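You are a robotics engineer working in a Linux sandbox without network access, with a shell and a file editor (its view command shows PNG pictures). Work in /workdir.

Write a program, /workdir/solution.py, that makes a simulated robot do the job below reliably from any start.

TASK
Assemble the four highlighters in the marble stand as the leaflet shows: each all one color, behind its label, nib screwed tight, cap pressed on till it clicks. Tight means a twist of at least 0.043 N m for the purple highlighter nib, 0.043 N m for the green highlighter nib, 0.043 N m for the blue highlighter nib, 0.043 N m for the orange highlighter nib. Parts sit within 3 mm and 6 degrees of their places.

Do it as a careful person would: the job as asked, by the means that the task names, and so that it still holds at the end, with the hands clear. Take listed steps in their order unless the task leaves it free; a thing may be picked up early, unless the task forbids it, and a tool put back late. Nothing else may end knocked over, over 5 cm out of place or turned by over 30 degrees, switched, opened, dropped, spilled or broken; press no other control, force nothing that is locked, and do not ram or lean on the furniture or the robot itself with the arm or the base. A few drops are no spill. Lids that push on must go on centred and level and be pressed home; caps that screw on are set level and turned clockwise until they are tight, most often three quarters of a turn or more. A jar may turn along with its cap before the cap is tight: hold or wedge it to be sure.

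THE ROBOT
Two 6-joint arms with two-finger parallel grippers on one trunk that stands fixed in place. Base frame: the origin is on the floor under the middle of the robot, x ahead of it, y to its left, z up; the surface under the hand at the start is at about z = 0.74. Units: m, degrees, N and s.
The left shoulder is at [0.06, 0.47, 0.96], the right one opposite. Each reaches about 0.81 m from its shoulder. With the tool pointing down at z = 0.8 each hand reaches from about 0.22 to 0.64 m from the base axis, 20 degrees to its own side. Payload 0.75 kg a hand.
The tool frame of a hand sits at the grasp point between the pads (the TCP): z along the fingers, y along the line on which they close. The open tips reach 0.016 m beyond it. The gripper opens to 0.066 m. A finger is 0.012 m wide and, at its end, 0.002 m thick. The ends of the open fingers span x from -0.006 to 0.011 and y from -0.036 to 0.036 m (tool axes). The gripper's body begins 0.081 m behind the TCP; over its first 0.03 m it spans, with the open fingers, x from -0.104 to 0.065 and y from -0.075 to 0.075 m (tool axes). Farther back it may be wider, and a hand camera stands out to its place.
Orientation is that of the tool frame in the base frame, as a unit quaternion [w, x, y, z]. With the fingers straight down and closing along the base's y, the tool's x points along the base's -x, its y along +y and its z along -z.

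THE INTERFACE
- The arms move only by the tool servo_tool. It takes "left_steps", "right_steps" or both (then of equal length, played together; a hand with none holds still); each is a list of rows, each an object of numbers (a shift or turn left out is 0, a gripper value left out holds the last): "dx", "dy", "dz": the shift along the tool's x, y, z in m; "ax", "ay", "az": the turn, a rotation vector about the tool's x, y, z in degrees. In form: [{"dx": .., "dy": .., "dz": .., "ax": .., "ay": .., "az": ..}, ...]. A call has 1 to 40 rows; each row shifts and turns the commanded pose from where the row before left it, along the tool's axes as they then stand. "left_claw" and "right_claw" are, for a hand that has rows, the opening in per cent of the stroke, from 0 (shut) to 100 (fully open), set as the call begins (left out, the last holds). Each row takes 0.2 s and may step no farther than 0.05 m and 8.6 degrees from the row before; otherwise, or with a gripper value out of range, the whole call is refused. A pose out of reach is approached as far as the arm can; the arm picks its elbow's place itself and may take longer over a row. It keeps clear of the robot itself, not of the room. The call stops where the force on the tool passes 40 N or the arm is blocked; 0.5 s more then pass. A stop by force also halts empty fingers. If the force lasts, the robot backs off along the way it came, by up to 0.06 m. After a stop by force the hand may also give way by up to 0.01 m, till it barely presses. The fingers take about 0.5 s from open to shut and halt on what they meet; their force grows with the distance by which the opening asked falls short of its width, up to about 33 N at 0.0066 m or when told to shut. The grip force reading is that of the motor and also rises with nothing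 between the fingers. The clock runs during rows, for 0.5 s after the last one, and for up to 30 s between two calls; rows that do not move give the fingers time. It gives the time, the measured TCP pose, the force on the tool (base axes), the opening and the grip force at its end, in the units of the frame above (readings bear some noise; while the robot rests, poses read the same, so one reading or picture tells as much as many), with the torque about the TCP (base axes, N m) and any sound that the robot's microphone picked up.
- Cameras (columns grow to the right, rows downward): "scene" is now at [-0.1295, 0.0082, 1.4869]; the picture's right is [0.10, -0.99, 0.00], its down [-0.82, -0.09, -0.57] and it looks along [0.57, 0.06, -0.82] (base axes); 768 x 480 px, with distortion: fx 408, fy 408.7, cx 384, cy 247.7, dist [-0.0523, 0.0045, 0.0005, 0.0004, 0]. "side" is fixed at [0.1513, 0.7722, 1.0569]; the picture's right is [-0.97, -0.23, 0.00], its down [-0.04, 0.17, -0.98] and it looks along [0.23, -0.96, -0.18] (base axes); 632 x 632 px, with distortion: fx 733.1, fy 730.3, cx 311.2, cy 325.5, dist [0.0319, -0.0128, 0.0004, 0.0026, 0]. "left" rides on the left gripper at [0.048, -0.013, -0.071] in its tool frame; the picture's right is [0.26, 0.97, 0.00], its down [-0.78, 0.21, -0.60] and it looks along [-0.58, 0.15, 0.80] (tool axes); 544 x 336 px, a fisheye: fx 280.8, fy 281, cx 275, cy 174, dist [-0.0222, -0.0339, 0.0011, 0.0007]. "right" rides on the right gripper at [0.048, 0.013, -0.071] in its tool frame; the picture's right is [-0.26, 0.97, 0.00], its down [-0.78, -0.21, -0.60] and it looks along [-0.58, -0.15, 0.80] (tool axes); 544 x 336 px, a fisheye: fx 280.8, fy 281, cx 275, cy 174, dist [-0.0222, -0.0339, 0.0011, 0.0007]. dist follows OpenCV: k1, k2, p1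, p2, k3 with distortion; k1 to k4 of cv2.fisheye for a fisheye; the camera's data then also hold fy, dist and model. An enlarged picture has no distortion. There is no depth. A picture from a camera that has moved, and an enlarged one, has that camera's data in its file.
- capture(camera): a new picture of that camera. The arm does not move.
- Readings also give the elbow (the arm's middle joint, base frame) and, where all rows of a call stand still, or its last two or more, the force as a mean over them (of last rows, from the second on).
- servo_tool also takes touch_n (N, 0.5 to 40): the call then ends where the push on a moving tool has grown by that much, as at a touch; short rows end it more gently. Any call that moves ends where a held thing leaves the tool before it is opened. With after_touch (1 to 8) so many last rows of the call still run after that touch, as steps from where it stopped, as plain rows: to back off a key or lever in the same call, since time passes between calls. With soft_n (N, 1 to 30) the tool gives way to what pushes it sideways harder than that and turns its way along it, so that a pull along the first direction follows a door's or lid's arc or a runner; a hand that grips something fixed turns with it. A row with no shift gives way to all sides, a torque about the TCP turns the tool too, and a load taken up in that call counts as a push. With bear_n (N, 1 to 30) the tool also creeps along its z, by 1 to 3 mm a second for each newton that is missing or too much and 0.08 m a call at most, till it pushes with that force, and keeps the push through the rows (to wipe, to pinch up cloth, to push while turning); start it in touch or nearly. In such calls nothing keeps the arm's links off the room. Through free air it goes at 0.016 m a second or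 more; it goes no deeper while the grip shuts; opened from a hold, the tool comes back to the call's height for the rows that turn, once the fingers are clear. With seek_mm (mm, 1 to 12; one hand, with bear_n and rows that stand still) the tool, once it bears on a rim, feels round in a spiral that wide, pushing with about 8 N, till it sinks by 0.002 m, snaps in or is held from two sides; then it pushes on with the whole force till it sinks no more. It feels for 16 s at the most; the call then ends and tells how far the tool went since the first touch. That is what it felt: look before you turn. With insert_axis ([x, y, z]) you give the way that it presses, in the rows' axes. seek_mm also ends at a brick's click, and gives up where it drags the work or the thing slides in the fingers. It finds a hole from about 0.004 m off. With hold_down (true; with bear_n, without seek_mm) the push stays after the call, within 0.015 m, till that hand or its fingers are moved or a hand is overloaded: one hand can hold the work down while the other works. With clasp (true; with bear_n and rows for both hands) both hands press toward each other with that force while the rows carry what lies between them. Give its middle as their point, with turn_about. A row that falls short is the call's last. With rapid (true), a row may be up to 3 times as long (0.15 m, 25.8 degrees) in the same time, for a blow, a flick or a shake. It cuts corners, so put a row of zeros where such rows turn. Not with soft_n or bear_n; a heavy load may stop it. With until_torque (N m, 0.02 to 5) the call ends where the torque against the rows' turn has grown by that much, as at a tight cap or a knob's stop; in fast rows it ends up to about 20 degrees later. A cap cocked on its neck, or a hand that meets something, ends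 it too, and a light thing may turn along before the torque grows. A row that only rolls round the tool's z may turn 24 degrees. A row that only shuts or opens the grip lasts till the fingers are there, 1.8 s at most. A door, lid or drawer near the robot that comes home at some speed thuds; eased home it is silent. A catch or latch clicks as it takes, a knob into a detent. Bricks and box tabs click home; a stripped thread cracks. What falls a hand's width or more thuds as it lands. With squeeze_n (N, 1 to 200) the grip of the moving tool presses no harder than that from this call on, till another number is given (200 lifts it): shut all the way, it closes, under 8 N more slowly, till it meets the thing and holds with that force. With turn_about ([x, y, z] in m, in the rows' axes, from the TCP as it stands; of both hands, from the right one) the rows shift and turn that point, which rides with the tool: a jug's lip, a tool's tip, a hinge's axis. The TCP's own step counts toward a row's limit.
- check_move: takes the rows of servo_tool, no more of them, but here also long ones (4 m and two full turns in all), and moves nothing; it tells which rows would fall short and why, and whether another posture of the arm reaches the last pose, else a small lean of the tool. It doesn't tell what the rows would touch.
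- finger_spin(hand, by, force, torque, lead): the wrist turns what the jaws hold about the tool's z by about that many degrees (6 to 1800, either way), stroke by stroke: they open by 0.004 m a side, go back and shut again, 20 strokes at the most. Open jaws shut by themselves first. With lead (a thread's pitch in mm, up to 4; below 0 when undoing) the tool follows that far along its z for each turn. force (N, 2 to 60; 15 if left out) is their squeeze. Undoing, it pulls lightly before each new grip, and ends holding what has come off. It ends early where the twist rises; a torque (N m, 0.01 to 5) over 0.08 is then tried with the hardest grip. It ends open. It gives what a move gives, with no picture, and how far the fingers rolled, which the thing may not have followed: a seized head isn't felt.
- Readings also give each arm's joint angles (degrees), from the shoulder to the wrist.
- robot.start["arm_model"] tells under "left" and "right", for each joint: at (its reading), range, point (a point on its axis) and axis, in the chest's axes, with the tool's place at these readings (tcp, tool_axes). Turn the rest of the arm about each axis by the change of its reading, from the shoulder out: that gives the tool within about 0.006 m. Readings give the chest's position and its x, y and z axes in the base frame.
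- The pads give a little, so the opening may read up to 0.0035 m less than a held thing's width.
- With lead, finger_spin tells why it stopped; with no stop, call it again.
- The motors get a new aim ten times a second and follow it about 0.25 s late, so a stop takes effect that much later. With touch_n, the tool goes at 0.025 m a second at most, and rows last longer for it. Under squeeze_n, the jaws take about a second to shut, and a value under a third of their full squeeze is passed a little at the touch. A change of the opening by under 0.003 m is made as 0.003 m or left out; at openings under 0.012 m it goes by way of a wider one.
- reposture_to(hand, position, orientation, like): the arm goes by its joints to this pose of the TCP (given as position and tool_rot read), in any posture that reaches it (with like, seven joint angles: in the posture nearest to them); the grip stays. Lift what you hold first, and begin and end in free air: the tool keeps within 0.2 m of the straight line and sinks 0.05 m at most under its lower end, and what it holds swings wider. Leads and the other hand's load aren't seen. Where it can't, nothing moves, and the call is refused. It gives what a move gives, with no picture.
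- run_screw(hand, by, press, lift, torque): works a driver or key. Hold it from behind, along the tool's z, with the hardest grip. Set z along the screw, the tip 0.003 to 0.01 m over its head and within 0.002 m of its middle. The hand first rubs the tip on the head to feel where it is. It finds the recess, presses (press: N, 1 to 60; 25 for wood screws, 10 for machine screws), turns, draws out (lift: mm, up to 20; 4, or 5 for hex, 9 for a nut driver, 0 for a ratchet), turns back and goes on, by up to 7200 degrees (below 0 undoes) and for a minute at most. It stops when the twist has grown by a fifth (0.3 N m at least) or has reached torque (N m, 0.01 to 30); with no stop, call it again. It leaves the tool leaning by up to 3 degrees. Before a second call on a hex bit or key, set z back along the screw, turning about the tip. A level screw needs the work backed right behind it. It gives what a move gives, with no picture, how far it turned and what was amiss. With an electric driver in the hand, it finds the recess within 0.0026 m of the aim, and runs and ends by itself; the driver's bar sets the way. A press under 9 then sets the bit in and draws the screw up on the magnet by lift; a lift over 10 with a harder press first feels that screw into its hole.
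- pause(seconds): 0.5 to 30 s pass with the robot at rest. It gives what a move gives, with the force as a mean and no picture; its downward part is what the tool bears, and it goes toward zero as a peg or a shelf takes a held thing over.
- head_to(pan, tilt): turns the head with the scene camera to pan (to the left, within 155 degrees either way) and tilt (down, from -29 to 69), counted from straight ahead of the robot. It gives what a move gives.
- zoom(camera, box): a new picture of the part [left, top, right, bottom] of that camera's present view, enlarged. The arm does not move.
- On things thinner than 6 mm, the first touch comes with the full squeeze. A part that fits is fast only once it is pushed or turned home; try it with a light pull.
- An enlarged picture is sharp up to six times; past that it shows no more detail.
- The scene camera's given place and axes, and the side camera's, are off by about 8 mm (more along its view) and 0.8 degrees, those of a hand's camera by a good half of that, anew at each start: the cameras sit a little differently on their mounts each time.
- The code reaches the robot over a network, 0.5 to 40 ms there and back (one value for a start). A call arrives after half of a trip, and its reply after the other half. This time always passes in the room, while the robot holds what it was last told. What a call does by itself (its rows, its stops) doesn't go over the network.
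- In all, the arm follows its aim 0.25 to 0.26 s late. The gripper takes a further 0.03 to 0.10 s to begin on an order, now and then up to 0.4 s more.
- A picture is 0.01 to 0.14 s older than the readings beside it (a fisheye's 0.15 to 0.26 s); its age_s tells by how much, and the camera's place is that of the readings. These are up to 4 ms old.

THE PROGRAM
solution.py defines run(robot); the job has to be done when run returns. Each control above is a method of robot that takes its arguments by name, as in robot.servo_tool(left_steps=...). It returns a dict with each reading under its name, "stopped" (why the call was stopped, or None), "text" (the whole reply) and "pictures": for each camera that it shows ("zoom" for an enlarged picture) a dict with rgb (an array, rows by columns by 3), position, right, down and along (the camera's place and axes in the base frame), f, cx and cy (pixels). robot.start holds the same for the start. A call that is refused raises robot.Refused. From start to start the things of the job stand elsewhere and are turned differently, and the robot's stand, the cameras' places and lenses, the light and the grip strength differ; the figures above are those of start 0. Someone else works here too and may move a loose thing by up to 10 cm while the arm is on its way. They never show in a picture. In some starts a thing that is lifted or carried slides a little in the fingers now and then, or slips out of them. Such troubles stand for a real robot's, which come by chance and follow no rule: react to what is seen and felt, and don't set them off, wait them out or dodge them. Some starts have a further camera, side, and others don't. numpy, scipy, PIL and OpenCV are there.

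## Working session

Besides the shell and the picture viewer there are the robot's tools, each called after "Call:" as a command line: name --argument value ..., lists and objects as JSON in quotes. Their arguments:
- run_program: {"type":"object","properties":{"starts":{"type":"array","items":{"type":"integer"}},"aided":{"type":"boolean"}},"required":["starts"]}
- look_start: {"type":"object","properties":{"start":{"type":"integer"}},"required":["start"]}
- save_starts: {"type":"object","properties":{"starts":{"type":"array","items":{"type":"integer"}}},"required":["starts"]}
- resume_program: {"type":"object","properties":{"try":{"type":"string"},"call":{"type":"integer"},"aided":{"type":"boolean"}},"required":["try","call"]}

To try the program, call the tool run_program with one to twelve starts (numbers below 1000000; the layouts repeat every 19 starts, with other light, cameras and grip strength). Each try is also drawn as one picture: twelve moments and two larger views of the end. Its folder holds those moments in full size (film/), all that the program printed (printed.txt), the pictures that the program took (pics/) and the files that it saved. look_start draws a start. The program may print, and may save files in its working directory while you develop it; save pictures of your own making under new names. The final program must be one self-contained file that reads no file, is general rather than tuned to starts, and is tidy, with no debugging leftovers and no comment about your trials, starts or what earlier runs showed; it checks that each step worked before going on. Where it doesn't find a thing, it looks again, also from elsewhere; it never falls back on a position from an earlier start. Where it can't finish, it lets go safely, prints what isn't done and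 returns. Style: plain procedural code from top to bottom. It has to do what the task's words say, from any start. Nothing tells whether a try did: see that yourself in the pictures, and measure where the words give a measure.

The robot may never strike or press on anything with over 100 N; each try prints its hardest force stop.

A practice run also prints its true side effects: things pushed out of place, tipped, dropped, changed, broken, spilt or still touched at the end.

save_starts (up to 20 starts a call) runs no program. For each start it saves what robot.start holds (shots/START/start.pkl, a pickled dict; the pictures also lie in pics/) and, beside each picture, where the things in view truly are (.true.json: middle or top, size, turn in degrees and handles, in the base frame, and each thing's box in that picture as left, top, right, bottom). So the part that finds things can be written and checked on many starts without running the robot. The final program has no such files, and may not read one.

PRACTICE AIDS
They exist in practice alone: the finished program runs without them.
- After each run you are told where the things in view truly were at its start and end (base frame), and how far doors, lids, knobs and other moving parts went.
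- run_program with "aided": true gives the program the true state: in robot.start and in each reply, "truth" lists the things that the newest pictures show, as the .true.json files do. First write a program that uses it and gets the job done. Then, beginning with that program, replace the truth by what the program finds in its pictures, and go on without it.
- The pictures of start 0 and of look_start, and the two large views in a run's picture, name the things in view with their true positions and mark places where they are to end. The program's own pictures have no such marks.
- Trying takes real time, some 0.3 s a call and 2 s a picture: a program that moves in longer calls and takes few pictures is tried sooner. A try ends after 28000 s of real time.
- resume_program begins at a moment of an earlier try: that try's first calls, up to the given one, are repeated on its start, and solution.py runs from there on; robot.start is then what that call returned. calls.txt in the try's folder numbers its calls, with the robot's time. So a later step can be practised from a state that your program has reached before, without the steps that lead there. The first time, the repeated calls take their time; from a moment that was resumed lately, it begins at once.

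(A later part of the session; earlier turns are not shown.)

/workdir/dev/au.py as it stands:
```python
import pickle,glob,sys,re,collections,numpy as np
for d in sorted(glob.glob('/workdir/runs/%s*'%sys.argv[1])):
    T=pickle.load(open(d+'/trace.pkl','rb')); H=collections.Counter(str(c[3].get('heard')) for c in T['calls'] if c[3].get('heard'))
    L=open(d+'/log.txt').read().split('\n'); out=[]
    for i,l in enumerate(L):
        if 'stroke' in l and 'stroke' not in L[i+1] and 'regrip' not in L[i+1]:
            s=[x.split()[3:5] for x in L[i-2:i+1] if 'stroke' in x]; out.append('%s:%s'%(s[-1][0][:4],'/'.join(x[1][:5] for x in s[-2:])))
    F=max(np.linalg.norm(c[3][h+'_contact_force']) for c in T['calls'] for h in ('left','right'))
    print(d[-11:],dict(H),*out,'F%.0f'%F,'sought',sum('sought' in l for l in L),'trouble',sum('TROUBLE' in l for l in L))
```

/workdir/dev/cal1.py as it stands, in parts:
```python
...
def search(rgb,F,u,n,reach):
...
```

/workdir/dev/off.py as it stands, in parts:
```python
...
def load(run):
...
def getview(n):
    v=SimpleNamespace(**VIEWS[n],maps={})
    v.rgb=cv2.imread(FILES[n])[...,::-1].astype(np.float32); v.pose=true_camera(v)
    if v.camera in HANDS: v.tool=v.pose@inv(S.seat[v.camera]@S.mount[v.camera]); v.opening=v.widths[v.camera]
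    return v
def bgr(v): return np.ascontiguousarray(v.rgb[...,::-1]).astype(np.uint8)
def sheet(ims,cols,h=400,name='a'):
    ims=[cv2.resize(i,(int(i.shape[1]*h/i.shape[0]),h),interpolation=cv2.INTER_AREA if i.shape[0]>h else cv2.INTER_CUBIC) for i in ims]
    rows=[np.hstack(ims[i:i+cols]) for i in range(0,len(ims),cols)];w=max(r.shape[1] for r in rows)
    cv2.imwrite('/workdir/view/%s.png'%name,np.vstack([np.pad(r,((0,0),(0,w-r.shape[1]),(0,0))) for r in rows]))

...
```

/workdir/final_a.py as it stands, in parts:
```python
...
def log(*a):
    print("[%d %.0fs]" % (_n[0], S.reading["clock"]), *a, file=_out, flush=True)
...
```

Call:
run_program --starts '[66,67,69,71,72,80,82,83,94]'

```text
start 66: the program ran to its end; ended at 1314 s after 848 calls; force stops 0; side effects: none; picture: runs/036_start66/film.png
truly, at the start (base frame, m): marble desk stand middle [0.487, 0.07, 0.758], turned -89.0 degrees; purple highlighter barrel middle [0.519, 0.301, 0.783], turned -69.0 degrees; purple ink cartridge middle [0.362, 0.063, 0.782], turned -90.0 degrees; green highlighter barrel middle [0.33, 0.196, 0.783], turned -57.0 degrees; green ink cartridge middle [0.362, -0.021, 0.782], turned -90.0 degrees; blue highlighter barrel middle [0.414, -0.006, 0.783], turned 135.0 degrees; blue ink cartridge middle [0.362, 0.105, 0.782], turned -90.0 degrees; orange highlighter barrel middle [0.292, 0.01, 0.783], turned 84.0 degrees; orange ink cartridge middle [0.362, 0.021, 0.782], turned -90.0 degrees; purple highlighter nib middle [0.425, -0.108, 0.749], turned -154.0 degrees; purple barrel cap middle [0.525, -0.175, 0.764], turned -69.0 degrees; green highlighter nib middle [0.535, -0.128, 0.761], turned -90.0 degrees; green barrel cap middle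 [0.355, -0.213, 0.751], turned 118.0 degrees; blue highlighter nib middle [0.486, -0.108, 0.749], turned -149.0 degrees; blue barrel cap middle [0.433, -0.201, 0.764], turned -99.0 degrees; orange highlighter nib middle [0.349, -0.124, 0.749], turned 163.0 degrees
truly, at the end (base frame, m): marble desk stand middle [0.487, 0.07, 0.758], turned -89.0 degrees; purple highlighter barrel middle [0.5, 0.148, 0.791], turned -179.0 degrees; purple ink cartridge middle [0.499, 0.148, 0.811], turned -58.0 degrees; green highlighter barrel middle [0.501, 0.096, 0.791], turned -89.0 degrees; green ink cartridge middle [0.501, 0.097, 0.811], turned -63.0 degrees; blue highlighter barrel middle [0.501, 0.044, 0.791], turned 91.0 degrees; blue ink cartridge middle [0.501, 0.044, 0.811], turned -167.0 degrees; orange highlighter barrel middle [0.502, -0.008, 0.791], turned 91.0 degrees; orange ink cartridge middle [0.502, -0.008, 0.811], turned -153.0 degrees; purple highlighter nib middle [0.5, 0.148, 0.847], turned 121.0 degrees; purple barrel cap middle [0.5, 0.148, 0.85], turned -36.0 degrees; green highlighter nib middle [0.501, 0.096, 0.847], turned 4.0 degrees; green barrel cap middle [0.501, 0.096, 0.85], turned -107.0 degrees; blue highlighter nib middle [0.501, 0.044, 0.847], turned 145.0 degrees; blue barrel cap middle [0.501, 0.044, 0.85], turned 15.0 degrees; orange highlighter nib middle [0.502, -0.008, 0.847], turned -93.0 degrees
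All four highlighters are assembled.

start 67: the program ran to its end; ended at 1207 s after 817 calls; force stops 0; side effects: none; picture: runs/036_start67/film.png
truly, at the start (base frame, m): marble desk stand middle [0.508, 0.105, 0.758], turned -102.0 degrees; purple highlighter barrel middle [0.358, 0.298, 0.783], turned 98.0 degrees; purple ink cartridge middle [0.378, 0.172, 0.782], turned -104.0 degrees; green highlighter barrel middle [0.427, 0.35, 0.783], turned 155.0 degrees; green ink cartridge middle [0.357, 0.09, 0.782], turned -104.0 degrees; blue highlighter barrel middle [0.555, 0.259, 0.783], turned -81.0 degrees; blue ink cartridge middle [0.388, 0.213, 0.782], turned -104.0 degrees; orange highlighter barrel middle [0.299, 0.003, 0.783], turned 76.0 degrees; orange ink cartridge middle [0.367, 0.131, 0.782], turned -104.0 degrees; purple highlighter nib middle [0.409, -0.056, 0.761], turned -101.0 degrees; purple barrel cap middle [0.563, -0.16, 0.764], turned -90.0 degrees; green highlighter nib middle [0.381, 0.02, 0.749], turned 170.0 degrees; green barrel cap middle [0.319, -0.138, 0.751], turned 91.0 degrees; blue highlighter nib middle [0.548, -0.108, 0.749], turned -76.0 degrees; blue barrel cap middle [0.472, -0.19, 0.751], turned 165.0 degrees; orange highlighter nib middle [0.472, -0.059, 0.761], turned -119.0 degrees
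truly, at the end (base frame, m): marble desk stand middle [0.508, 0.105, 0.758], turned -102.0 degrees; purple highlighter barrel middle [0.538, 0.179, 0.791], turned 77.0 degrees; purple ink cartridge middle [0.538, 0.178, 0.811], turned -18.0 degrees; green highlighter barrel middle [0.527, 0.128, 0.791], turned 78.0 degrees; green ink cartridge middle [0.527, 0.128, 0.811], turned -62.0 degrees; blue highlighter barrel middle [0.517, 0.077, 0.791], turned 169.0 degrees; blue ink cartridge middle [0.516, 0.077, 0.811], turned -46.0 degrees; orange highlighter barrel middle [0.506, 0.026, 0.791], turned 168.0 degrees; orange ink cartridge middle [0.506, 0.026, 0.811], turned -24.0 degrees; purple highlighter nib middle [0.538, 0.179, 0.847], turned -91.0 degrees; purple barrel cap middle [0.538, 0.179, 0.85], turned -64.0 degrees; green highlighter nib middle [0.527, 0.128, 0.847], turned -162.0 degrees; green barrel cap middle [0.527, 0.128, 0.85], turned 171.0 degrees; blue highlighter nib middle [0.517, 0.077, 0.847], turned 96.0 degrees; blue barrel cap middle [0.517, 0.077, 0.85], turned -83.0 degrees; orange highlighter nib middle [0.506, 0.026, 0.847], turned -56.0 degrees
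All four highlighters are assembled.

start 69: the program ran to its end; ended at 1248 s after 833 calls; force stops 0; side effects: none; picture: runs/036_start69/film.png
truly, at the start (base frame, m): marble desk stand middle [0.492, 0.008, 0.758], turned -62.0 degrees; purple highlighter barrel middle [0.282, 0.062, 0.783], turned 0.0 degrees; purple ink cartridge middle [0.356, 0.055, 0.782], turned -89.0 degrees; green highlighter barrel middle [0.471, 0.173, 0.783], turned 62.0 degrees; green ink cartridge middle [0.356, -0.029, 0.782], turned -89.0 degrees; blue highlighter barrel middle [0.279, -0.017, 0.783], turned -41.0 degrees; blue ink cartridge middle [0.355, 0.097, 0.782], turned -89.0 degrees; orange highlighter barrel middle [0.317, -0.197, 0.783], turned 177.0 degrees; orange ink cartridge middle [0.356, 0.013, 0.782], turned -89.0 degrees; purple highlighter nib middle [0.397, -0.264, 0.761], turned -64.0 degrees; purple barrel cap middle [0.43, -0.162, 0.751], turned -49.0 degrees; green highlighter nib middle [0.506, -0.236, 0.749], turned -107.0 degrees; green barrel cap middle [0.336, -0.318, 0.751], turned 155.0 degrees; blue highlighter nib middle [0.435, -0.224, 0.749], turned -94.0 degrees; blue barrel cap middle [0.313, -0.252, 0.764], turned -79.0 degrees; orange highlighter nib middle [0.447, -0.316, 0.761], turned -57.0 degrees
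truly, at the end (base frame, m): marble desk stand middle [0.492, 0.008, 0.758], turned -62.0 degrees; purple highlighter barrel middle [0.468, 0.084, 0.791], turned 29.0 degrees; purple ink cartridge middle [0.468, 0.084, 0.811], turned -34.0 degrees; green highlighter barrel middle [0.492, 0.038, 0.791], turned 28.0 degrees; green ink cartridge middle [0.492, 0.039, 0.811], turned -29.0 degrees; blue highlighter barrel middle [0.516, -0.008, 0.791], turned 28.0 degrees; blue ink cartridge middle [0.516, -0.007, 0.811], turned -92.0 degrees; orange highlighter barrel middle [0.541, -0.054, 0.791], turned -152.0 degrees; orange ink cartridge middle [0.54, -0.054, 0.811], turned -105.0 degrees; purple highlighter nib middle [0.468, 0.084, 0.847], turned 55.0 degrees; purple barrel cap middle [0.468, 0.084, 0.85], turned -164.0 degrees; green highlighter nib middle [0.492, 0.038, 0.847], turned -142.0 degrees; green barrel cap middle [0.492, 0.038, 0.85], turned -157.0 degrees; blue highlighter nib middle [0.516, -0.008, 0.847], turned -151.0 degrees; blue barrel cap middle [0.516, -0.008, 0.85], turned -171.0 degrees; orange highlighter nib middle [0.541, -0.054, 0.847], turned 59.0 degrees
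All four highlighters are assembled.

start 71: the program ran to its end; ended at 1205 s after 770 calls; force stops 0; side effects: none; picture: runs/036_start71/film.png
truly, at the start (base frame, m): marble desk stand middle [0.47, 0.011, 0.758], turned -86.0 degrees; purple highlighter barrel middle [0.566, -0.118, 0.783], turned 127.0 degrees; purple ink cartridge middle [0.361, 0.033, 0.782], turned -78.0 degrees; green highlighter barrel middle [0.375, 0.14, 0.783], turned -94.0 degrees; green ink cartridge middle [0.379, -0.049, 0.782], turned -78.0 degrees; blue highlighter barrel middle [0.316, 0.174, 0.783], turned 37.0 degrees; blue ink cartridge middle [0.353, 0.074, 0.782], turned -78.0 degrees; orange highlighter barrel middle [0.551, 0.187, 0.783], turned 120.0 degrees; orange ink cartridge middle [0.37, -0.008, 0.782], turned -78.0 degrees; purple highlighter nib middle [0.432, -0.16, 0.761], turned -88.0 degrees; purple barrel cap middle [0.484, -0.135, 0.764], turned -84.0 degrees; green highlighter nib middle [0.544, -0.208, 0.761], turned -66.0 degrees; green barrel cap middle [0.324, -0.245, 0.751], turned -174.0 degrees; blue highlighter nib middle [0.567, -0.076, 0.761], turned -94.0 degrees; blue barrel cap middle [0.392, -0.221, 0.764], turned -84.0 degrees; orange highlighter nib middle [0.288, -0.121, 0.761], turned -68.0 degrees
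truly, at the end (base frame, m): marble desk stand middle [0.47, 0.011, 0.758], turned -86.0 degrees; purple highlighter barrel middle [0.479, 0.09, 0.791], turned -176.0 degrees; purple ink cartridge middle [0.479, 0.09, 0.811], turned -11.0 degrees; green highlighter barrel middle [0.483, 0.038, 0.791], turned -176.0 degrees; green ink cartridge middle [0.482, 0.039, 0.811], turned -86.0 degrees; blue highlighter barrel middle [0.486, -0.014, 0.791], turned -86.0 degrees; blue ink cartridge middle [0.486, -0.014, 0.811], turned -72.0 degrees; orange highlighter barrel middle [0.49, -0.066, 0.791], turned 4.0 degrees; orange ink cartridge middle [0.489, -0.066, 0.811], turned -94.0 degrees; purple highlighter nib middle [0.479, 0.09, 0.847], turned -61.0 degrees; purple barrel cap middle [0.479, 0.09, 0.85], turned -179.0 degrees; green highlighter nib middle [0.483, 0.038, 0.847], turned -108.0 degrees; green barrel cap middle [0.483, 0.038, 0.85], turned -176.0 degrees; blue highlighter nib middle [0.486, -0.014, 0.847], turned -143.0 degrees; blue barrel cap middle [0.486, -0.014, 0.85], turned -141.0 degrees; orange highlighter nib middle [0.49, -0.066, 0.847], turned -154.0 degrees
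All four highlighters are assembled.

start 72: the program ran to its end; ended at 1446 s after 973 calls; force stops 1, the hardest at 40 N; side effects: none; picture: runs/036_start72/film.png
truly, at the start (base frame, m): marble desk stand middle [0.482, 0.088, 0.758], turned -101.0 degrees; purple highlighter barrel middle [0.282, 0.021, 0.783], turned 132.0 degrees; purple ink cartridge middle [0.339, 0.1, 0.782], turned -91.0 degrees; green highlighter barrel middle [0.367, -0.053, 0.783], turned 91.0 degrees; green ink cartridge middle [0.336, 0.016, 0.782], turned -91.0 degrees; blue highlighter barrel middle [0.393, 0.221, 0.783], turned -4.0 degrees; blue ink cartridge middle [0.34, 0.142, 0.782], turned -91.0 degrees; orange highlighter barrel middle [0.302, 0.321, 0.783], turned 112.0 degrees; orange ink cartridge middle [0.338, 0.058, 0.782], turned -91.0 degrees; purple highlighter nib middle [0.428, -0.081, 0.761], turned -104.0 degrees; purple barrel cap middle [0.528, -0.194, 0.764], turned -60.0 degrees; green highlighter nib middle [0.529, -0.108, 0.749], turned -57.0 degrees; green barrel cap middle [0.367, -0.229, 0.764], turned -90.0 degrees; blue highlighter nib middle [0.473, -0.137, 0.761], turned -72.0 degrees; blue barrel cap middle [0.392, -0.172, 0.764], turned -95.0 degrees; orange highlighter nib middle [0.335, -0.151, 0.761], turned -67.0 degrees
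truly, at the end (base frame, m): marble desk stand middle [0.482, 0.088, 0.758], turned -101.0 degrees; purple highlighter barrel middle [0.51, 0.162, 0.791], turned 79.0 degrees; purple ink cartridge middle [0.51, 0.163, 0.811], turned -95.0 degrees; green highlighter barrel middle [0.5, 0.111, 0.791], turned 169.0 degrees; green ink cartridge middle [0.5, 0.111, 0.811], turned -91.0 degrees; blue highlighter barrel middle [0.49, 0.06, 0.791], turned -11.0 degrees; blue ink cartridge middle [0.49, 0.06, 0.811], turned -68.0 degrees; orange highlighter barrel middle [0.481, 0.009, 0.791], turned 79.0 degrees; orange ink cartridge middle [0.481, 0.009, 0.811], turned 28.0 degrees; purple highlighter nib middle [0.51, 0.162, 0.847], turned -149.0 degrees; purple barrel cap middle [0.51, 0.162, 0.85], turned -17.0 degrees; green highlighter nib middle [0.5, 0.111, 0.847], turned -69.0 degrees; green barrel cap middle [0.5, 0.111, 0.85], turned -91.0 degrees; blue highlighter nib middle [0.49, 0.06, 0.847], turned -74.0 degrees; blue barrel cap middle [0.49, 0.06, 0.85], turned -165.0 degrees; orange highlighter nib middle [0.481, 0.009, 0.847], turned -18.0 degrees
Trouble: stopped in row 1 (right hand): the force on the tool passed its limit at 40 N (the readings are from after the stop); the commanded pose is now the measured one
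Trouble: no grip on the green nib has room
Trouble: no grip on the green nib has room
Trouble: no grip on the green nib has room
Trouble: no grip on the green nib has room
All four highlighters are assembled.

start 80: the program ran to its end; ended at 1518 s after 1053 calls; force stops 0; side effects: none; picture: runs/036_start80/film.png
truly, at the start (base frame, m): marble desk stand middle [0.573, 0.071, 0.758], turned -82.0 degrees; purple highlighter barrel middle [0.325, 0.104, 0.783], turned 75.0 degrees; purple ink cartridge middle [0.478, 0.061, 0.782], turned -89.0 degrees; green highlighter barrel middle [0.399, 0.166, 0.783], turned 131.0 degrees; green ink cartridge middle [0.48, -0.023, 0.782], turned -89.0 degrees; blue highlighter barrel middle [0.547, 0.271, 0.783], turned 85.0 degrees; blue ink cartridge middle [0.477, 0.103, 0.782], turned -89.0 degrees; orange highlighter barrel middle [0.448, 0.342, 0.783], turned -2.0 degrees; orange ink cartridge middle [0.479, 0.019, 0.782], turned -89.0 degrees; purple highlighter nib middle [0.478, -0.084, 0.761], turned -125.0 degrees; purple barrel cap middle [0.611, -0.231, 0.751], turned -30.0 degrees; green highlighter nib middle [0.608, -0.096, 0.749], turned -161.0 degrees; green barrel cap middle [0.42, -0.231, 0.764], turned -72.0 degrees; blue highlighter nib middle [0.409, -0.08, 0.761], turned -113.0 degrees; blue barrel cap middle [0.46, -0.181, 0.764], turned -90.0 degrees; orange highlighter nib middle [0.529, -0.096, 0.749], turned 90.0 degrees
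truly, at the end (base frame, m): marble desk stand middle [0.573, 0.071, 0.758], turned -82.0 degrees; purple highlighter barrel middle [0.577, 0.151, 0.791], turned 98.0 degrees; purple ink cartridge middle [0.577, 0.151, 0.811], turned -54.0 degrees; green highlighter barrel middle [0.584, 0.099, 0.791], turned -172.0 degrees; green ink cartridge middle [0.583, 0.1, 0.811], turned -66.0 degrees; blue highlighter barrel middle [0.591, 0.048, 0.791], turned 8.0 degrees; blue ink cartridge middle [0.591, 0.048, 0.811], turned -29.0 degrees; orange highlighter barrel middle [0.598, -0.004, 0.791], turned -82.0 degrees; orange ink cartridge middle [0.599, -0.004, 0.811], turned -45.0 degrees; purple highlighter nib middle [0.577, 0.151, 0.847], turned -101.0 degrees; purple barrel cap middle [0.577, 0.151, 0.85], turned 153.0 degrees; green highlighter nib middle [0.584, 0.099, 0.847], turned -162.0 degrees; green barrel cap middle [0.584, 0.099, 0.85], turned -44.0 degrees; blue highlighter nib middle [0.591, 0.048, 0.847], turned -38.0 degrees; blue barrel cap middle [0.591, 0.048, 0.85], turned 170.0 degrees; orange highlighter nib middle [0.598, -0.004, 0.847], turned -172.0 degrees
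Trouble: the green nib is not where it was
All four highlighters are assembled.

start 82: the program ran to its end; ended at 1247 s after 840 calls; force stops 0; side effects: none; picture: runs/036_start82/film.png
truly, at the start (base frame, m): marble desk stand middle [0.549, 0.154, 0.758], turned 105.0 degrees; purple highlighter barrel middle [0.375, 0.272, 0.783], turned 101.0 degrees; purple ink cartridge middle [0.401, 0.163, 0.782], turned -91.0 degrees; green highlighter barrel middle [0.373, 0.337, 0.783], turned 97.0 degrees; green ink cartridge middle [0.399, 0.079, 0.782], turned -91.0 degrees; blue highlighter barrel middle [0.597, 0.346, 0.783], turned 166.0 degrees; blue ink cartridge middle [0.402, 0.205, 0.782], turned -91.0 degrees; orange highlighter barrel middle [0.338, 0.203, 0.783], turned -109.0 degrees; orange ink cartridge middle [0.4, 0.121, 0.782], turned -91.0 degrees; purple highlighter nib middle [0.416, -0.038, 0.761], turned -124.0 degrees; purple barrel cap middle [0.617, -0.132, 0.764], turned -118.0 degrees; green highlighter nib middle [0.595, -0.039, 0.761], turned -113.0 degrees; green barrel cap middle [0.52, -0.014, 0.764], turned -115.0 degrees; blue highlighter nib middle [0.595, 0.008, 0.761], turned -72.0 degrees; blue barrel cap middle [0.435, -0.173, 0.764], turned -104.0 degrees; orange highlighter nib middle [0.364, -0.001, 0.749], turned -63.0 degrees
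truly, at the end (base frame, m): marble desk stand middle [0.549, 0.154, 0.758], turned 105.0 degrees; purple highlighter barrel middle [0.556, 0.075, 0.791], turned 105.0 degrees; purple ink cartridge middle [0.556, 0.075, 0.811], turned -176.0 degrees; green highlighter barrel middle [0.542, 0.125, 0.791], turned 105.0 degrees; green ink cartridge middle [0.542, 0.126, 0.811], turned -54.0 degrees; blue highlighter barrel middle [0.529, 0.176, 0.791], turned 105.0 degrees; blue ink cartridge middle [0.528, 0.176, 0.811], turned -72.0 degrees; orange highlighter barrel middle [0.516, 0.226, 0.791], turned -75.0 degrees; orange ink cartridge middle [0.516, 0.227, 0.811], turned -44.0 degrees; purple highlighter nib middle [0.556, 0.075, 0.847], turned -108.0 degrees; purple barrel cap middle [0.556, 0.075, 0.85], turned -74.0 degrees; green highlighter nib middle [0.542, 0.125, 0.847], turned -152.0 degrees; green barrel cap middle [0.542, 0.125, 0.85], turned -125.0 degrees; blue highlighter nib middle [0.529, 0.176, 0.847], turned -29.0 degrees; blue barrel cap middle [0.529, 0.176, 0.85], turned -85.0 degrees; orange highlighter nib middle [0.516, 0.226, 0.847], turned 44.0 degrees
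All four highlighters are assembled.

start 83: the program ran to its end; ended at 1219 s after 792 calls; force stops 0; side effects: none; picture: runs/036_start83/film.png
truly, at the start (base frame, m): marble desk stand middle [0.493, 0.135, 0.758], turned 78.0 degrees; purple highlighter barrel middle [0.459, 0.365, 0.783], turned -84.0 degrees; purple ink cartridge middle [0.37, 0.119, 0.782], turned -83.0 degrees; green highlighter barrel middle [0.39, 0.287, 0.783], turned -65.0 degrees; green ink cartridge middle [0.381, 0.036, 0.782], turned -83.0 degrees; blue highlighter barrel middle [0.392, 0.221, 0.783], turned -166.0 degrees; blue ink cartridge middle [0.365, 0.16, 0.782], turned -83.0 degrees; orange highlighter barrel middle [0.295, 0.224, 0.783], turned 69.0 degrees; orange ink cartridge middle [0.375, 0.077, 0.782], turned -83.0 degrees; purple highlighter nib middle [0.448, -0.024, 0.761], turned -61.0 degrees; purple barrel cap middle [0.581, -0.173, 0.764], turned -88.0 degrees; green highlighter nib middle [0.408, -0.07, 0.749], turned -80.0 degrees; green barrel cap middle [0.339, -0.135, 0.751], turned -4.0 degrees; blue highlighter nib middle [0.517, -0.021, 0.749], turned -177.0 degrees; blue barrel cap middle [0.509, -0.179, 0.751], turned 10.0 degrees; orange highlighter nib middle [0.416, -0.119, 0.761], turned -81.0 degrees
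truly, at the end (base frame, m): marble desk stand middle [0.493, 0.135, 0.758], turned 78.0 degrees; purple highlighter barrel middle [0.463, 0.062, 0.791], turned 78.0 degrees; purple ink cartridge middle [0.462, 0.062, 0.811], turned -64.0 degrees; green highlighter barrel middle [0.473, 0.113, 0.791], turned 78.0 degrees; green ink cartridge middle [0.473, 0.113, 0.811], turned -112.0 degrees; blue highlighter barrel middle [0.484, 0.163, 0.791], turned 78.0 degrees; blue ink cartridge middle [0.484, 0.163, 0.811], turned -91.0 degrees; orange highlighter barrel middle [0.495, 0.214, 0.791], turned 168.0 degrees; orange ink cartridge middle [0.495, 0.214, 0.811], turned -24.0 degrees; purple highlighter nib middle [0.463, 0.061, 0.847], turned -66.0 degrees; purple barrel cap middle [0.463, 0.061, 0.85], turned -131.0 degrees; green highlighter nib middle [0.473, 0.113, 0.847], turned -68.0 degrees; green barrel cap middle [0.473, 0.113, 0.85], turned -93.0 degrees; blue highlighter nib middle [0.484, 0.163, 0.847], turned -89.0 degrees; blue barrel cap middle [0.484, 0.163, 0.85], turned -163.0 degrees; orange highlighter nib middle [0.495, 0.214, 0.847], turned -106.0 degrees
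All four highlighters are assembled.

start 94: the program ran to its end; ended at 1306 s after 908 calls; force stops 0; side effects: none; picture: runs/036_start94/film.png
truly, at the start (base frame, m): marble desk stand middle [0.535, -0.047, 0.758], turned 68.0 degrees; purple highlighter barrel middle [0.395, 0.195, 0.783], turned 49.0 degrees; purple ink cartridge middle [0.412, -0.06, 0.782], turned -88.0 degrees; green highlighter barrel middle [0.406, 0.078, 0.783], turned -80.0 degrees; green ink cartridge middle [0.416, -0.143, 0.782], turned -88.0 degrees; blue highlighter barrel middle [0.442, 0.14, 0.783], turned 71.0 degrees; blue ink cartridge middle [0.411, -0.018, 0.782], turned -88.0 degrees; orange highlighter barrel middle [0.348, -0.119, 0.783], turned 26.0 degrees; orange ink cartridge middle [0.414, -0.101, 0.782], turned -88.0 degrees; purple highlighter nib middle [0.475, -0.249, 0.761], turned -107.0 degrees; purple barrel cap middle [0.586, -0.334, 0.764], turned -128.0 degrees; green highlighter nib middle [0.517, -0.267, 0.761], turned -110.0 degrees; green barrel cap middle [0.381, -0.29, 0.751], turned -160.0 degrees; blue highlighter nib middle [0.568, -0.228, 0.761], turned -114.0 degrees; blue barrel cap middle [0.351, -0.225, 0.764], turned -109.0 degrees; orange highlighter nib middle [0.473, -0.296, 0.761], turned -77.0 degrees
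truly, at the end (base frame, m): marble desk stand middle [0.535, -0.047, 0.758], turned 68.0 degrees; purple highlighter barrel middle [0.493, -0.114, 0.791], turned 68.0 degrees; purple ink cartridge middle [0.492, -0.114, 0.811], turned -140.0 degrees; green highlighter barrel middle [0.512, -0.065, 0.791], turned -112.0 degrees; green ink cartridge middle [0.513, -0.065, 0.811], turned -121.0 degrees; blue highlighter barrel middle [0.531, -0.017, 0.791], turned 158.0 degrees; blue ink cartridge middle [0.531, -0.018, 0.811], turned -36.0 degrees; orange highlighter barrel middle [0.551, 0.031, 0.791], turned 68.0 degrees; orange ink cartridge middle [0.551, 0.031, 0.811], turned -107.0 degrees; purple highlighter nib middle [0.493, -0.114, 0.847], turned -150.0 degrees; purple barrel cap middle [0.493, -0.114, 0.85], turned -104.0 degrees; green highlighter nib middle [0.512, -0.065, 0.847], turned 165.0 degrees; green barrel cap middle [0.512, -0.065, 0.85], turned 153.0 degrees; blue highlighter nib middle [0.531, -0.017, 0.847], turned -4.0 degrees; blue barrel cap middle [0.531, -0.017, 0.85], turned -16.0 degrees; orange highlighter nib middle [0.551, 0.031, 0.847], turned 61.0 degrees
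All four highlighters are assembled.
```

```bash
cd /workdir; python3 dev/au.py 036; grep -E "green nib|nib green|TROUBLE|take miss|LEG" runs/036_start72/log.txt | grep -B3 -A22 -m1 "force on the tool" | cut -c1-170; echo; grep -B5 -A3 TROUBLE runs/036_start80/log.txt | cut -c1-170; grep "green nib" runs/036_start80/log.txt | cut -c1-150
```

```text
036_start66 {'snap': 4} 1155:0.088/0.11 1110:0.197/0.205 1155:0.178/0.115 1130:0.117/0.112 F24 sought 0 trouble 0
036_start67 {'snap': 4} 1152:0.23/0.196 1130:0.132/0.153 1155:0.306/0.257 1155:0.106/0.167 F23 sought 3 trouble 0
036_start69 {'snap': 4} 1130:0.201/0.108 1152:0.168/0.223 1135:0.114/0.151 1135:0.066/0.136 F24 sought 1 trouble 0
036_start71 {'snap': 4} 1130:0.163/0.224 1205:0.211/0.285 1130:0.109/0.175 1135:0.119/0.108 F21 sought 3 trouble 0
036_start72 {'snap': 4} 1205:0.184/0.257 1185:0.12/0.089 1155:0.149/0.235 1205:0.2/0.228 F18 sought 1 trouble 5
036_start80 {'snap': 4} 1130:0.159/0.256 1135:0.207/0.163 1155:0.072/0.113 1110:0.136/0.127 F21 sought 3 trouble 1
036_start82 {'snap': 4} 1155:0.166/0.061 1135:0.082/0.197 1180:0.209/0.129 1180:0.134/0.162 F21 sought 0 trouble 0
036_start83 {'snap': 4} 1155:0.18/0.14 1205:0.096/0.198 1155:0.146/0.131 1155:0.236/0.217 F21 sought 0 trouble 0
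036_start94 {'snap': 4} 1180:0.136/0.124 1130:0.22/0.203 1160:0.103/0.115 1180:0.175/0.086 F20 sought 0 trouble 0
[572 823s] LEG the green nib right tilt 82.5 take 0.0 put 0.0 level 1.0 final False ease 0.06 [ 0.319 -0.204  0.749] False
[575 835s] check nib green 0.99 [ 0.3 -0.2  2. ] 0.7
[579 839s]   take miss [ 0.5 -0.7  0.7]
[591 856s] TROUBLE stopped in row 1 (right hand): the force on the tool passed its limit at 40 N (the readings are from after the stop); the commanded pose is now the mea
[615 896s]   candidate the green nib 1.26 [ 0.533 -0.109  0.749] False
[615 896s]   candidate the green nib 0.8 [ 0.528 -0.115  0.761] True
[615 896s]   candidate the green nib 0.67 [0.475 0.121 0.785] False
[615 896s]   candidate the green nib 0.44 [0.543 0.119 0.749] False
[615 896s]   candidate the green nib 0.8 [ 0.367 -0.236  0.749] False
[615 896s]   candidate the green nib 0.42 [0.522 0.105 0.797] True
[615 896s] found the green nib 1.26 0.57 [ 0.5333 -0.1092  0.7485] False
[615 896s] TROUBLE no grip on the green nib has room 
[630 922s]   candidate the green nib 1.27 [ 0.533 -0.109  0.749] False
[630 922s]   candidate the green nib 0.84 [ 0.365 -0.233  0.749] False
[630 922s]   candidate the green nib 0.76 [ 0.365 -0.22   0.749] False
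[630 922s]   candidate the green nib 0.55 [0.481 0.128 0.785] False
[630 922s] found the green nib 1.27 0.63 [ 0.5332 -0.1089  0.7485] False
[630 922s] TROUBLE no grip on the green nib has room 
[645 946s]   candidate the green nib 1.22 [ 0.531 -0.112  0.749] False
[645 946s]   candidate the green nib 0.71 [0.475 0.122 0.785] False
[645 946s]   candidate the green nib 0.45 [0.523 0.117 0.785] False
[645 946s]   candidate the green nib 0.44 [0.555 0.125 0.761] True
[645 946s]   candidate the green nib 0.44 [0.538 0.12  0.749] False
[645 946s]   candidate the green nib 0.44 [0.552 0.122 0.749] False
[645 946s]   candidate the green nib 0.44 [0.563 0.114 0.749] False
[645 946s]   candidate the green nib 0.44 [0.546 0.109 0.749] False

[732 1040s] held nib 1.0 [1.  0.3 9.9] was [ 1.7 -0.   9.7] [-0.  -0.1 -0.1] width 0.0174
[735 1042s]   put miss [-0.3  1.1  0.7]
[738 1045s] check nib green 1.0 [ 5.  -4.  -1.7] 0.8
[738 1045s] LEG the green nib left tilt 52.5 take 0.0 put 105.0 level 1.0 final True ease 0.83 [0.587 0.097 0.823] True
[741 1056s] check nib green 0.0 [-0.  0.  0.] 0.0
[741 1056s] TROUBLE the green nib is not where it was 
[746 1065s] stand scene 159 0.2
[758 1083s]   candidate the green nib 1.37 [0.345 0.049 0.747] False
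[758 1083s] found the green nib 1.37 0.74 [0.345  0.0492 0.7463] False
[63 108s] found the green nib 1.46 0.72 [ 0.6106 -0.0974  0.7473] False
[723 1025s] LEG the green nib right tilt -60.0 take 180.0 put 180.0 level 1.0 final False ease 0.68 [0.349 0.131 0.749] False
[738 1045s] LEG the green nib left tilt 52.5 take 0.0 put 105.0 level 1.0 final True ease 0.83 [0.587 0.097 0.823] True
[741 1056s] TROUBLE the green nib is not where it was 
[758 1083s]   candidate the green nib 1.37 [0.345 0.049 0.747] False
[758 1083s] found the green nib 1.37 0.74 [0.345  0.0492 0.7463] False
[758 1083s] LEG the green nib left tilt 67.5 take 0.0 put 105.0 level 1.0 final True ease 0.71 [0.587 0.097 0.823] True
[786 1122s] home the green nib 0.91 5.3 [-0.3  0.1]
[786 1122s] screwing the green nib left 30.0 90.0 0.0
[866 1254s] home the green nib 0.93 -0.6 [-0.2  0.1]
[895 1300s] stack the green nib 0.88 [ 0.  -0.8 81.4]
```

```bash
cd /workdir; grep -E "found the green nib|LEG the green nib|TROUBLE|LEG" runs/036_start72/log.txt | sed -n 10,40p | cut -c1-150; cat > dev/k2.py <<'E'
exec(open('/workdir/dev/off.py').read())
load('036_start72')
for c in TR['calls']:
    if 573<=c[0]<=602:
        h='right'
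        print(c[0],c[1],len(c[2].get(h+'_steps',[])),c[2].get('right_claw'),c[3][h+'_position'],c[3][h+'_contact_force'],c[3][h+'_width'],c[3][h+'_joint angles'])
ns=[n for n in VIEWS if 570<n<612]; print([(n,VIEWS[n]['camera']) for n in ns])
ims=[bgr(getview(n)) for n in ns[:2]]+[bgr(getview(n)) for n in ns if VIEWS[n]['camera']=='scene'][1:2]
sheet(ims,3,420)
E
python3 dev/k2.py
```

```text
[249 328s] LEG the purple nib left tilt 30.0 take 315.0 put 30.0 level 1.0 final True ease 1.03 [0.517 0.159 0.826] True
[333 470s] LEG the orange nib left tilt 37.5 take 307.5 put 97.5 level 1.0 final True ease 1.01 [0.486 0.006 0.826] True
[456 640s] LEG the blue nib right tilt 0.0 take 60.0 put 60.0 level 1.0 final False ease 1.11 [ 0.3   -0.069  0.74 ] True
[473 666s] LEG the blue nib left tilt 15.0 take 292.5 put 45.0 level 1.0 final True ease 1.08 [0.495 0.057 0.826] True
[572 823s] LEG the green nib right tilt 82.5 take 0.0 put 0.0 level 1.0 final False ease 0.06 [ 0.319 -0.204  0.749] False
[591 856s] TROUBLE stopped in row 1 (right hand): the force on the tool passed its limit at 40 N (the readings are from after the stop); the commanded
[615 896s] found the green nib 1.26 0.57 [ 0.5333 -0.1092  0.7485] False
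[615 896s] TROUBLE no grip on the green nib has room 
[630 922s] found the green nib 1.27 0.63 [ 0.5332 -0.1089  0.7485] False
[630 922s] TROUBLE no grip on the green nib has room 
[645 946s] found the green nib 1.22 0.72 [ 0.5335 -0.1098  0.7487] False
[645 946s] TROUBLE no grip on the green nib has room 
[660 971s] found the green nib 1.33 0.64 [ 0.5332 -0.1094  0.7486] False
[660 971s] TROUBLE no grip on the green nib has room 
[675 996s] found the green nib 1.29 0.66 [ 0.5323 -0.1088  0.7492] False
[675 996s] LEG the green nib right tilt -82.5 take 180.0 put 180.0 level 1.0 final False ease 0.07 [ 0.469 -0.1    0.749] False
[691 1027s] LEG the green nib right tilt -45.0 take 180.0 put 345.0 level 1.0 final False ease 0.7 [ 0.309 -0.096  0.74 ] True
[710 1051s] LEG the green nib left tilt 15.0 take 292.5 put 22.5 level 1.0 final True ease 1.06 [0.506 0.107 0.826] True
[792 1197s] LEG the green cap right tilt -15.0 take 52.5 put 60.0 level 1.0 final False ease 1.15 [ 0.3  -0.06  0.74] True
[808 1220s] LEG the green cap left tilt 15.0 take 292.5 put 30.0 level 1.0 final True ease 1.14 [0.506 0.108 0.826] True
[840 1257s] LEG the purple cap right tilt 0.0 take 22.5 put 60.0 level 1.0 final False ease 1.15 [ 0.3  -0.06  0.74] True
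[856 1282s] LEG the purple cap left tilt 15.0 take 285.0 put 37.5 level 1.0 final True ease 1.15 [0.516 0.159 0.826] True
[888 1320s] LEG the blue cap right tilt 37.5 take 135.0 put 165.0 level 1.0 final True ease 1.01 [0.495 0.057 0.826] True
[922 1375s] LEG the orange cap right tilt -90.0 take 0.0 put 180.0 level 1.0 final False ease 0.99 [ 0.375 -0.198  0.751] False
[938 1398s] LEG the orange cap right tilt 52.5 take 0.0 put 195.0 level 1.0 final True ease 1.01 [0.485 0.006 0.826] True
573 servo_tool 0 None [0.2971, -0.4406, 1.0145] [0.3, -0.4, 0.2] 0.0659 [7.6, -21.4, 0.0, 120.3, -0.6, 82.1, 1.8]
574 servo_tool 26 47.20121028744327 [0.5275, -0.1071, 0.7835] [3.1, 2.0, 2.9] 0.0311 [35.6, 65.4, 0.0, 33.9, 6.8, 81.4, 94.4]
576 servo_tool 2 None [0.5266, -0.1092, 0.7603] [4.4, 5.1, 1.4] 0.0311 [35.4, 66.5, 0.0, 36.3, 6.9, 77.8, 93.6]
577 servo_tool 1 None [0.5288, -0.1075, 0.7593] [-13.2, -8.6, 3.2] 0.0311 [35.3, 66.8, 0.0, 35.8, 7.2, 77.4, 93.4]
578 servo_tool 1 None [0.5294, -0.107, 0.7557] [-10.1, -7.4, 2.4] 0.0311 [35.3, 67.5, 0.0, 35.2, 7.3, 77.3, 93.2]
579 servo_tool 1 None [0.5278, -0.107, 0.7547] [-4.1, -2.3, 1.8] 0.0311 [35.4, 67.6, 0.0, 35.3, 7.3, 77.6, 93.3]
580 servo_tool 1 0.0 [0.5277, -0.1071, 0.754] [12.1, 7.1, 6.9] 0.0174 [35.4, 67.6, 0.0, 35.4, 7.3, 77.4, 93.3]
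581 servo_tool 3 None [0.5255, -0.1082, 0.7799] [-0.4, -0.1, -3.4] 0.0174 [35.5, 65.2, 0.0, 35.1, 7.2, 80.7, 93.5]
582 servo_tool 40 None [0.3082, -0.1917, 0.7776] [1.1, 1.4, 2.1] 0.0174 [52.3, 26.4, 0.0, 112.8, -10.9, 44.5, -58.1]
583 servo_tool 2 None [0.308, -0.1919, 0.7769] [1.6, 2.0, 2.5] 0.0174 [52.3, 26.4, 0.0, 112.9, -10.9, 44.4, -58.1]
585 servo_tool 2 None [0.308, -0.1911, 0.7609] [-3.4, -3.9, 2.9] 0.0174 [52.4, 29.2, 0.0, 112.2, -11.2, 43.0, -57.6]
586 servo_tool 1 None [0.3086, -0.1901, 0.7564] [-1.2, -1.5, 2.3] 0.0174 [52.4, 29.8, 0.0, 112.2, -11.4, 42.1, -57.2]
587 servo_tool 1 None [0.3078, -0.1905, 0.7546] [2.3, 1.8, 6.6] 0.0174 [52.6, 30.1, 0.0, 112.2, -11.7, 42.1, -56.9]
588 servo_tool 1 None [0.3079, -0.1906, 0.7546] [-3.1, -1.5, 10.1] 0.0174 [52.6, 30.1, 0.0, 112.2, -11.8, 42.0, -57.1]
589 servo_tool 1 None [0.3079, -0.1906, 0.7546] [-0.2, 2.0, 15.5] 0.0174 [52.6, 30.1, 0.0, 112.2, -11.8, 42.0, -57.1]
590 servo_tool 1 47.20121028744327 [0.3053, -0.1921, 0.7551] [1.7, 0.9, -2.5] 0.0263 [52.7, 30.0, 0.0, 112.4, -11.3, 42.6, -57.3]
591 reposture_to 0 None [0.3057, -0.1921, 0.7551] [-1.7, -0.9, -0.2] 0.0244 [52.7, 30.0, 0.0, 112.4, -11.4, 42.6, -57.2]
592 servo_tool 0 None [0.3057, -0.192, 0.7552] [-0.9, -1.6, -0.3] 0.0244 [52.7, 30.0, 0.0, 112.3, -11.4, 42.6, -57.2]
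593 servo_tool 1 0.0 [0.3057, -0.1919, 0.7553] [1.1, 1.7, 0.6] 0.017 [52.7, 30.0, 0.0, 112.3, -11.6, 42.6, -56.9]
594 servo_tool 40 None [0.5285, -0.1079, 0.7936] [0.3, 1.7, 2.8] 0.017 [35.3, 64.6, 0.0, 33.7, 7.2, 82.3, 94.2]
595 servo_tool 2 None [0.528, -0.1082, 0.792] [3.2, 2.7, 1.8] 0.017 [35.3, 64.6, 0.0, 34.0, 7.2, 82.1, 94.2]
597 servo_tool 3 None [0.5284, -0.1076, 0.7645] [2.2, 1.9, 3.2] 0.017 [35.4, 66.7, 0.0, 35.1, 7.2, 78.6, 93.4]
598 servo_tool 1 None [0.5284, -0.1079, 0.7592] [-13.1, -9.2, 1.8] 0.017 [35.4, 67.5, 0.0, 34.5, 7.1, 78.6, 93.4]
599 servo_tool 1 None [0.528, -0.1069, 0.7559] [-10.6, -8.1, 2.1] 0.017 [35.4, 67.8, 0.0, 34.5, 7.2, 78.3, 93.5]
600 servo_tool 1 45.3857791225416 [0.529, -0.1062, 0.7556] [1.2, 0.9, 1.7] 0.03 [35.4, 67.9, 0.0, 34.5, 7.2, 77.9, 93.5]
601 servo_tool 10 None [0.5255, -0.106, 0.8931] [-1.3, -0.2, -2.9] 0.03 [35.5, 64.3, 0.0, 15.2, 7.5, 100.7, 96.4]
602 servo_tool 23 100.0 [0.2987, -0.4422, 1.0177] [3.5, 0.4, 2.5] 0.0659 [7.3, -21.4, 0.0, 119.8, -0.7, 82.4, 1.4]
[(572, 'left'), (575, 'right'), (584, 'right'), (596, 'right'), (603, 'scene'), (604, 'scene'), (605, 'scene'), (607, 'left'), (609, 'left')]
```

View /workdir/view/a.png

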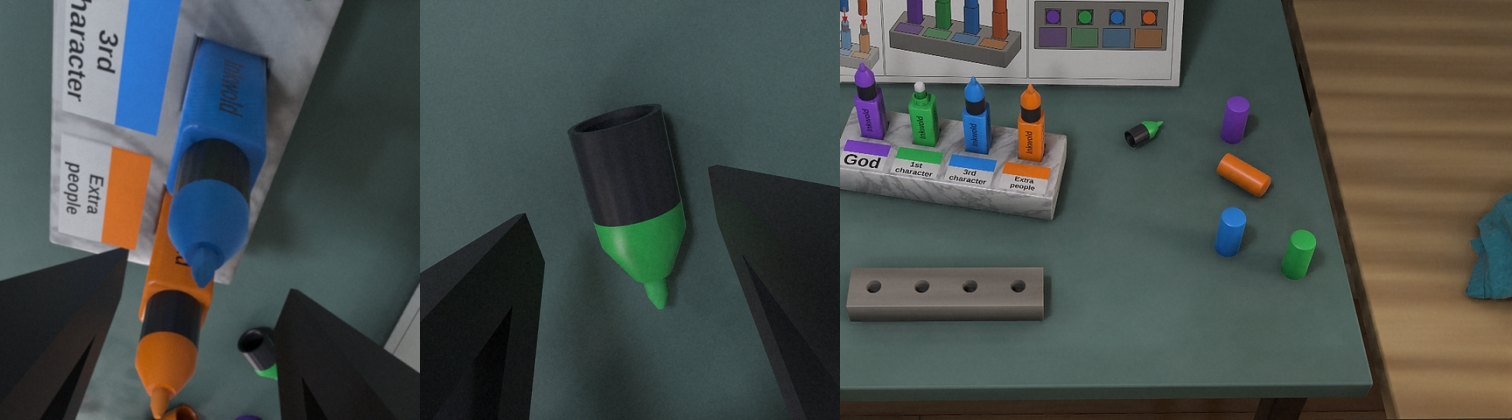

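```bash
cd /workdir; cat > dev/pd.py <<'E'
import glob,re,sys,numpy as np
ly=[];up=[];low=[]
for d in sorted(sum([glob.glob('/workdir/runs/%s*'%a) for a in sys.argv[1:]],[])):
    L=open(d+'/log.txt').read().split('\n')
    for i,l in enumerate(L):
        if 'LEG' in l:
            leg=l; e=float(l.split('ease')[1].split()[0])
            if e<0.5: low.append(d[-11:]+' '+' '.join(l.split()[4:9])+' %.2f'%e)
        if 'put miss' in l:
            c=[x for x in L[i+1:] if ' check ' in x][:2]
            v=[np.linalg.norm([float(t) for t in re.search(r'\[([^\]]*)\]',x.split('s] ')[1]).group(1).split()][:2]) for x in c]
            (ly if leg.endswith('False') else up).append((leg.split()[5],)+tuple(round(float(x),1) for x in v))
print('lying',ly); print('upright',len(up),np.max([u[1] for u in up])); print('\n'.join(low))
E
python3 dev/pd.py 031 032 036
```

```text
lying [('nib', 5.3, 0.4), ('cap', 2.5, 2.5), ('nib', 4.0, 0.6), ('nib', 6.4, 0.9), ('cap', 2.4, 0.2), ('nib', 2.1, 0.3), ('cap', 2.5, 1.1), ('nib', 6.1, 0.4), ('cap', 1.8, 2.4), ('nib', 3.8, 0.5), ('nib', 8.0, 0.1), ('cap', 1.4, 0.3), ('cap', 1.6, 1.2), ('nib', 1.8, 0.9), ('nib', 3.1, 1.4), ('nib', 2.1, 2.3), ('nib', 0.9, 2.1), ('nib', 4.1, 1.4), ('cap', 0.8, 0.7), ('nib', 5.3, 1.3), ('nib', 6.5, 1.0), ('nib', 4.0, 0.4), ('nib', 4.3, 2.3), ('nib', 5.1, 1.8), ('nib', 3.0, 1.2), ('nib', 0.8, 4.6), ('nib', 4.6, 0.2), ('cap', 7.8, 0.9), ('nib', 5.8, 0.4), ('nib', 6.4, 0.0), ('cap', 5.5, 0.3), ('nib', 5.9, 0.5), ('cap', 0.8, 0.9)]
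upright 53 3.3
031_start44 blue nib right tilt 45.0 0.40
031_start53 green nib right tilt 82.5 0.09
036_start72 green nib right tilt 82.5 0.06
036_start72 green nib right tilt -82.5 0.07
```

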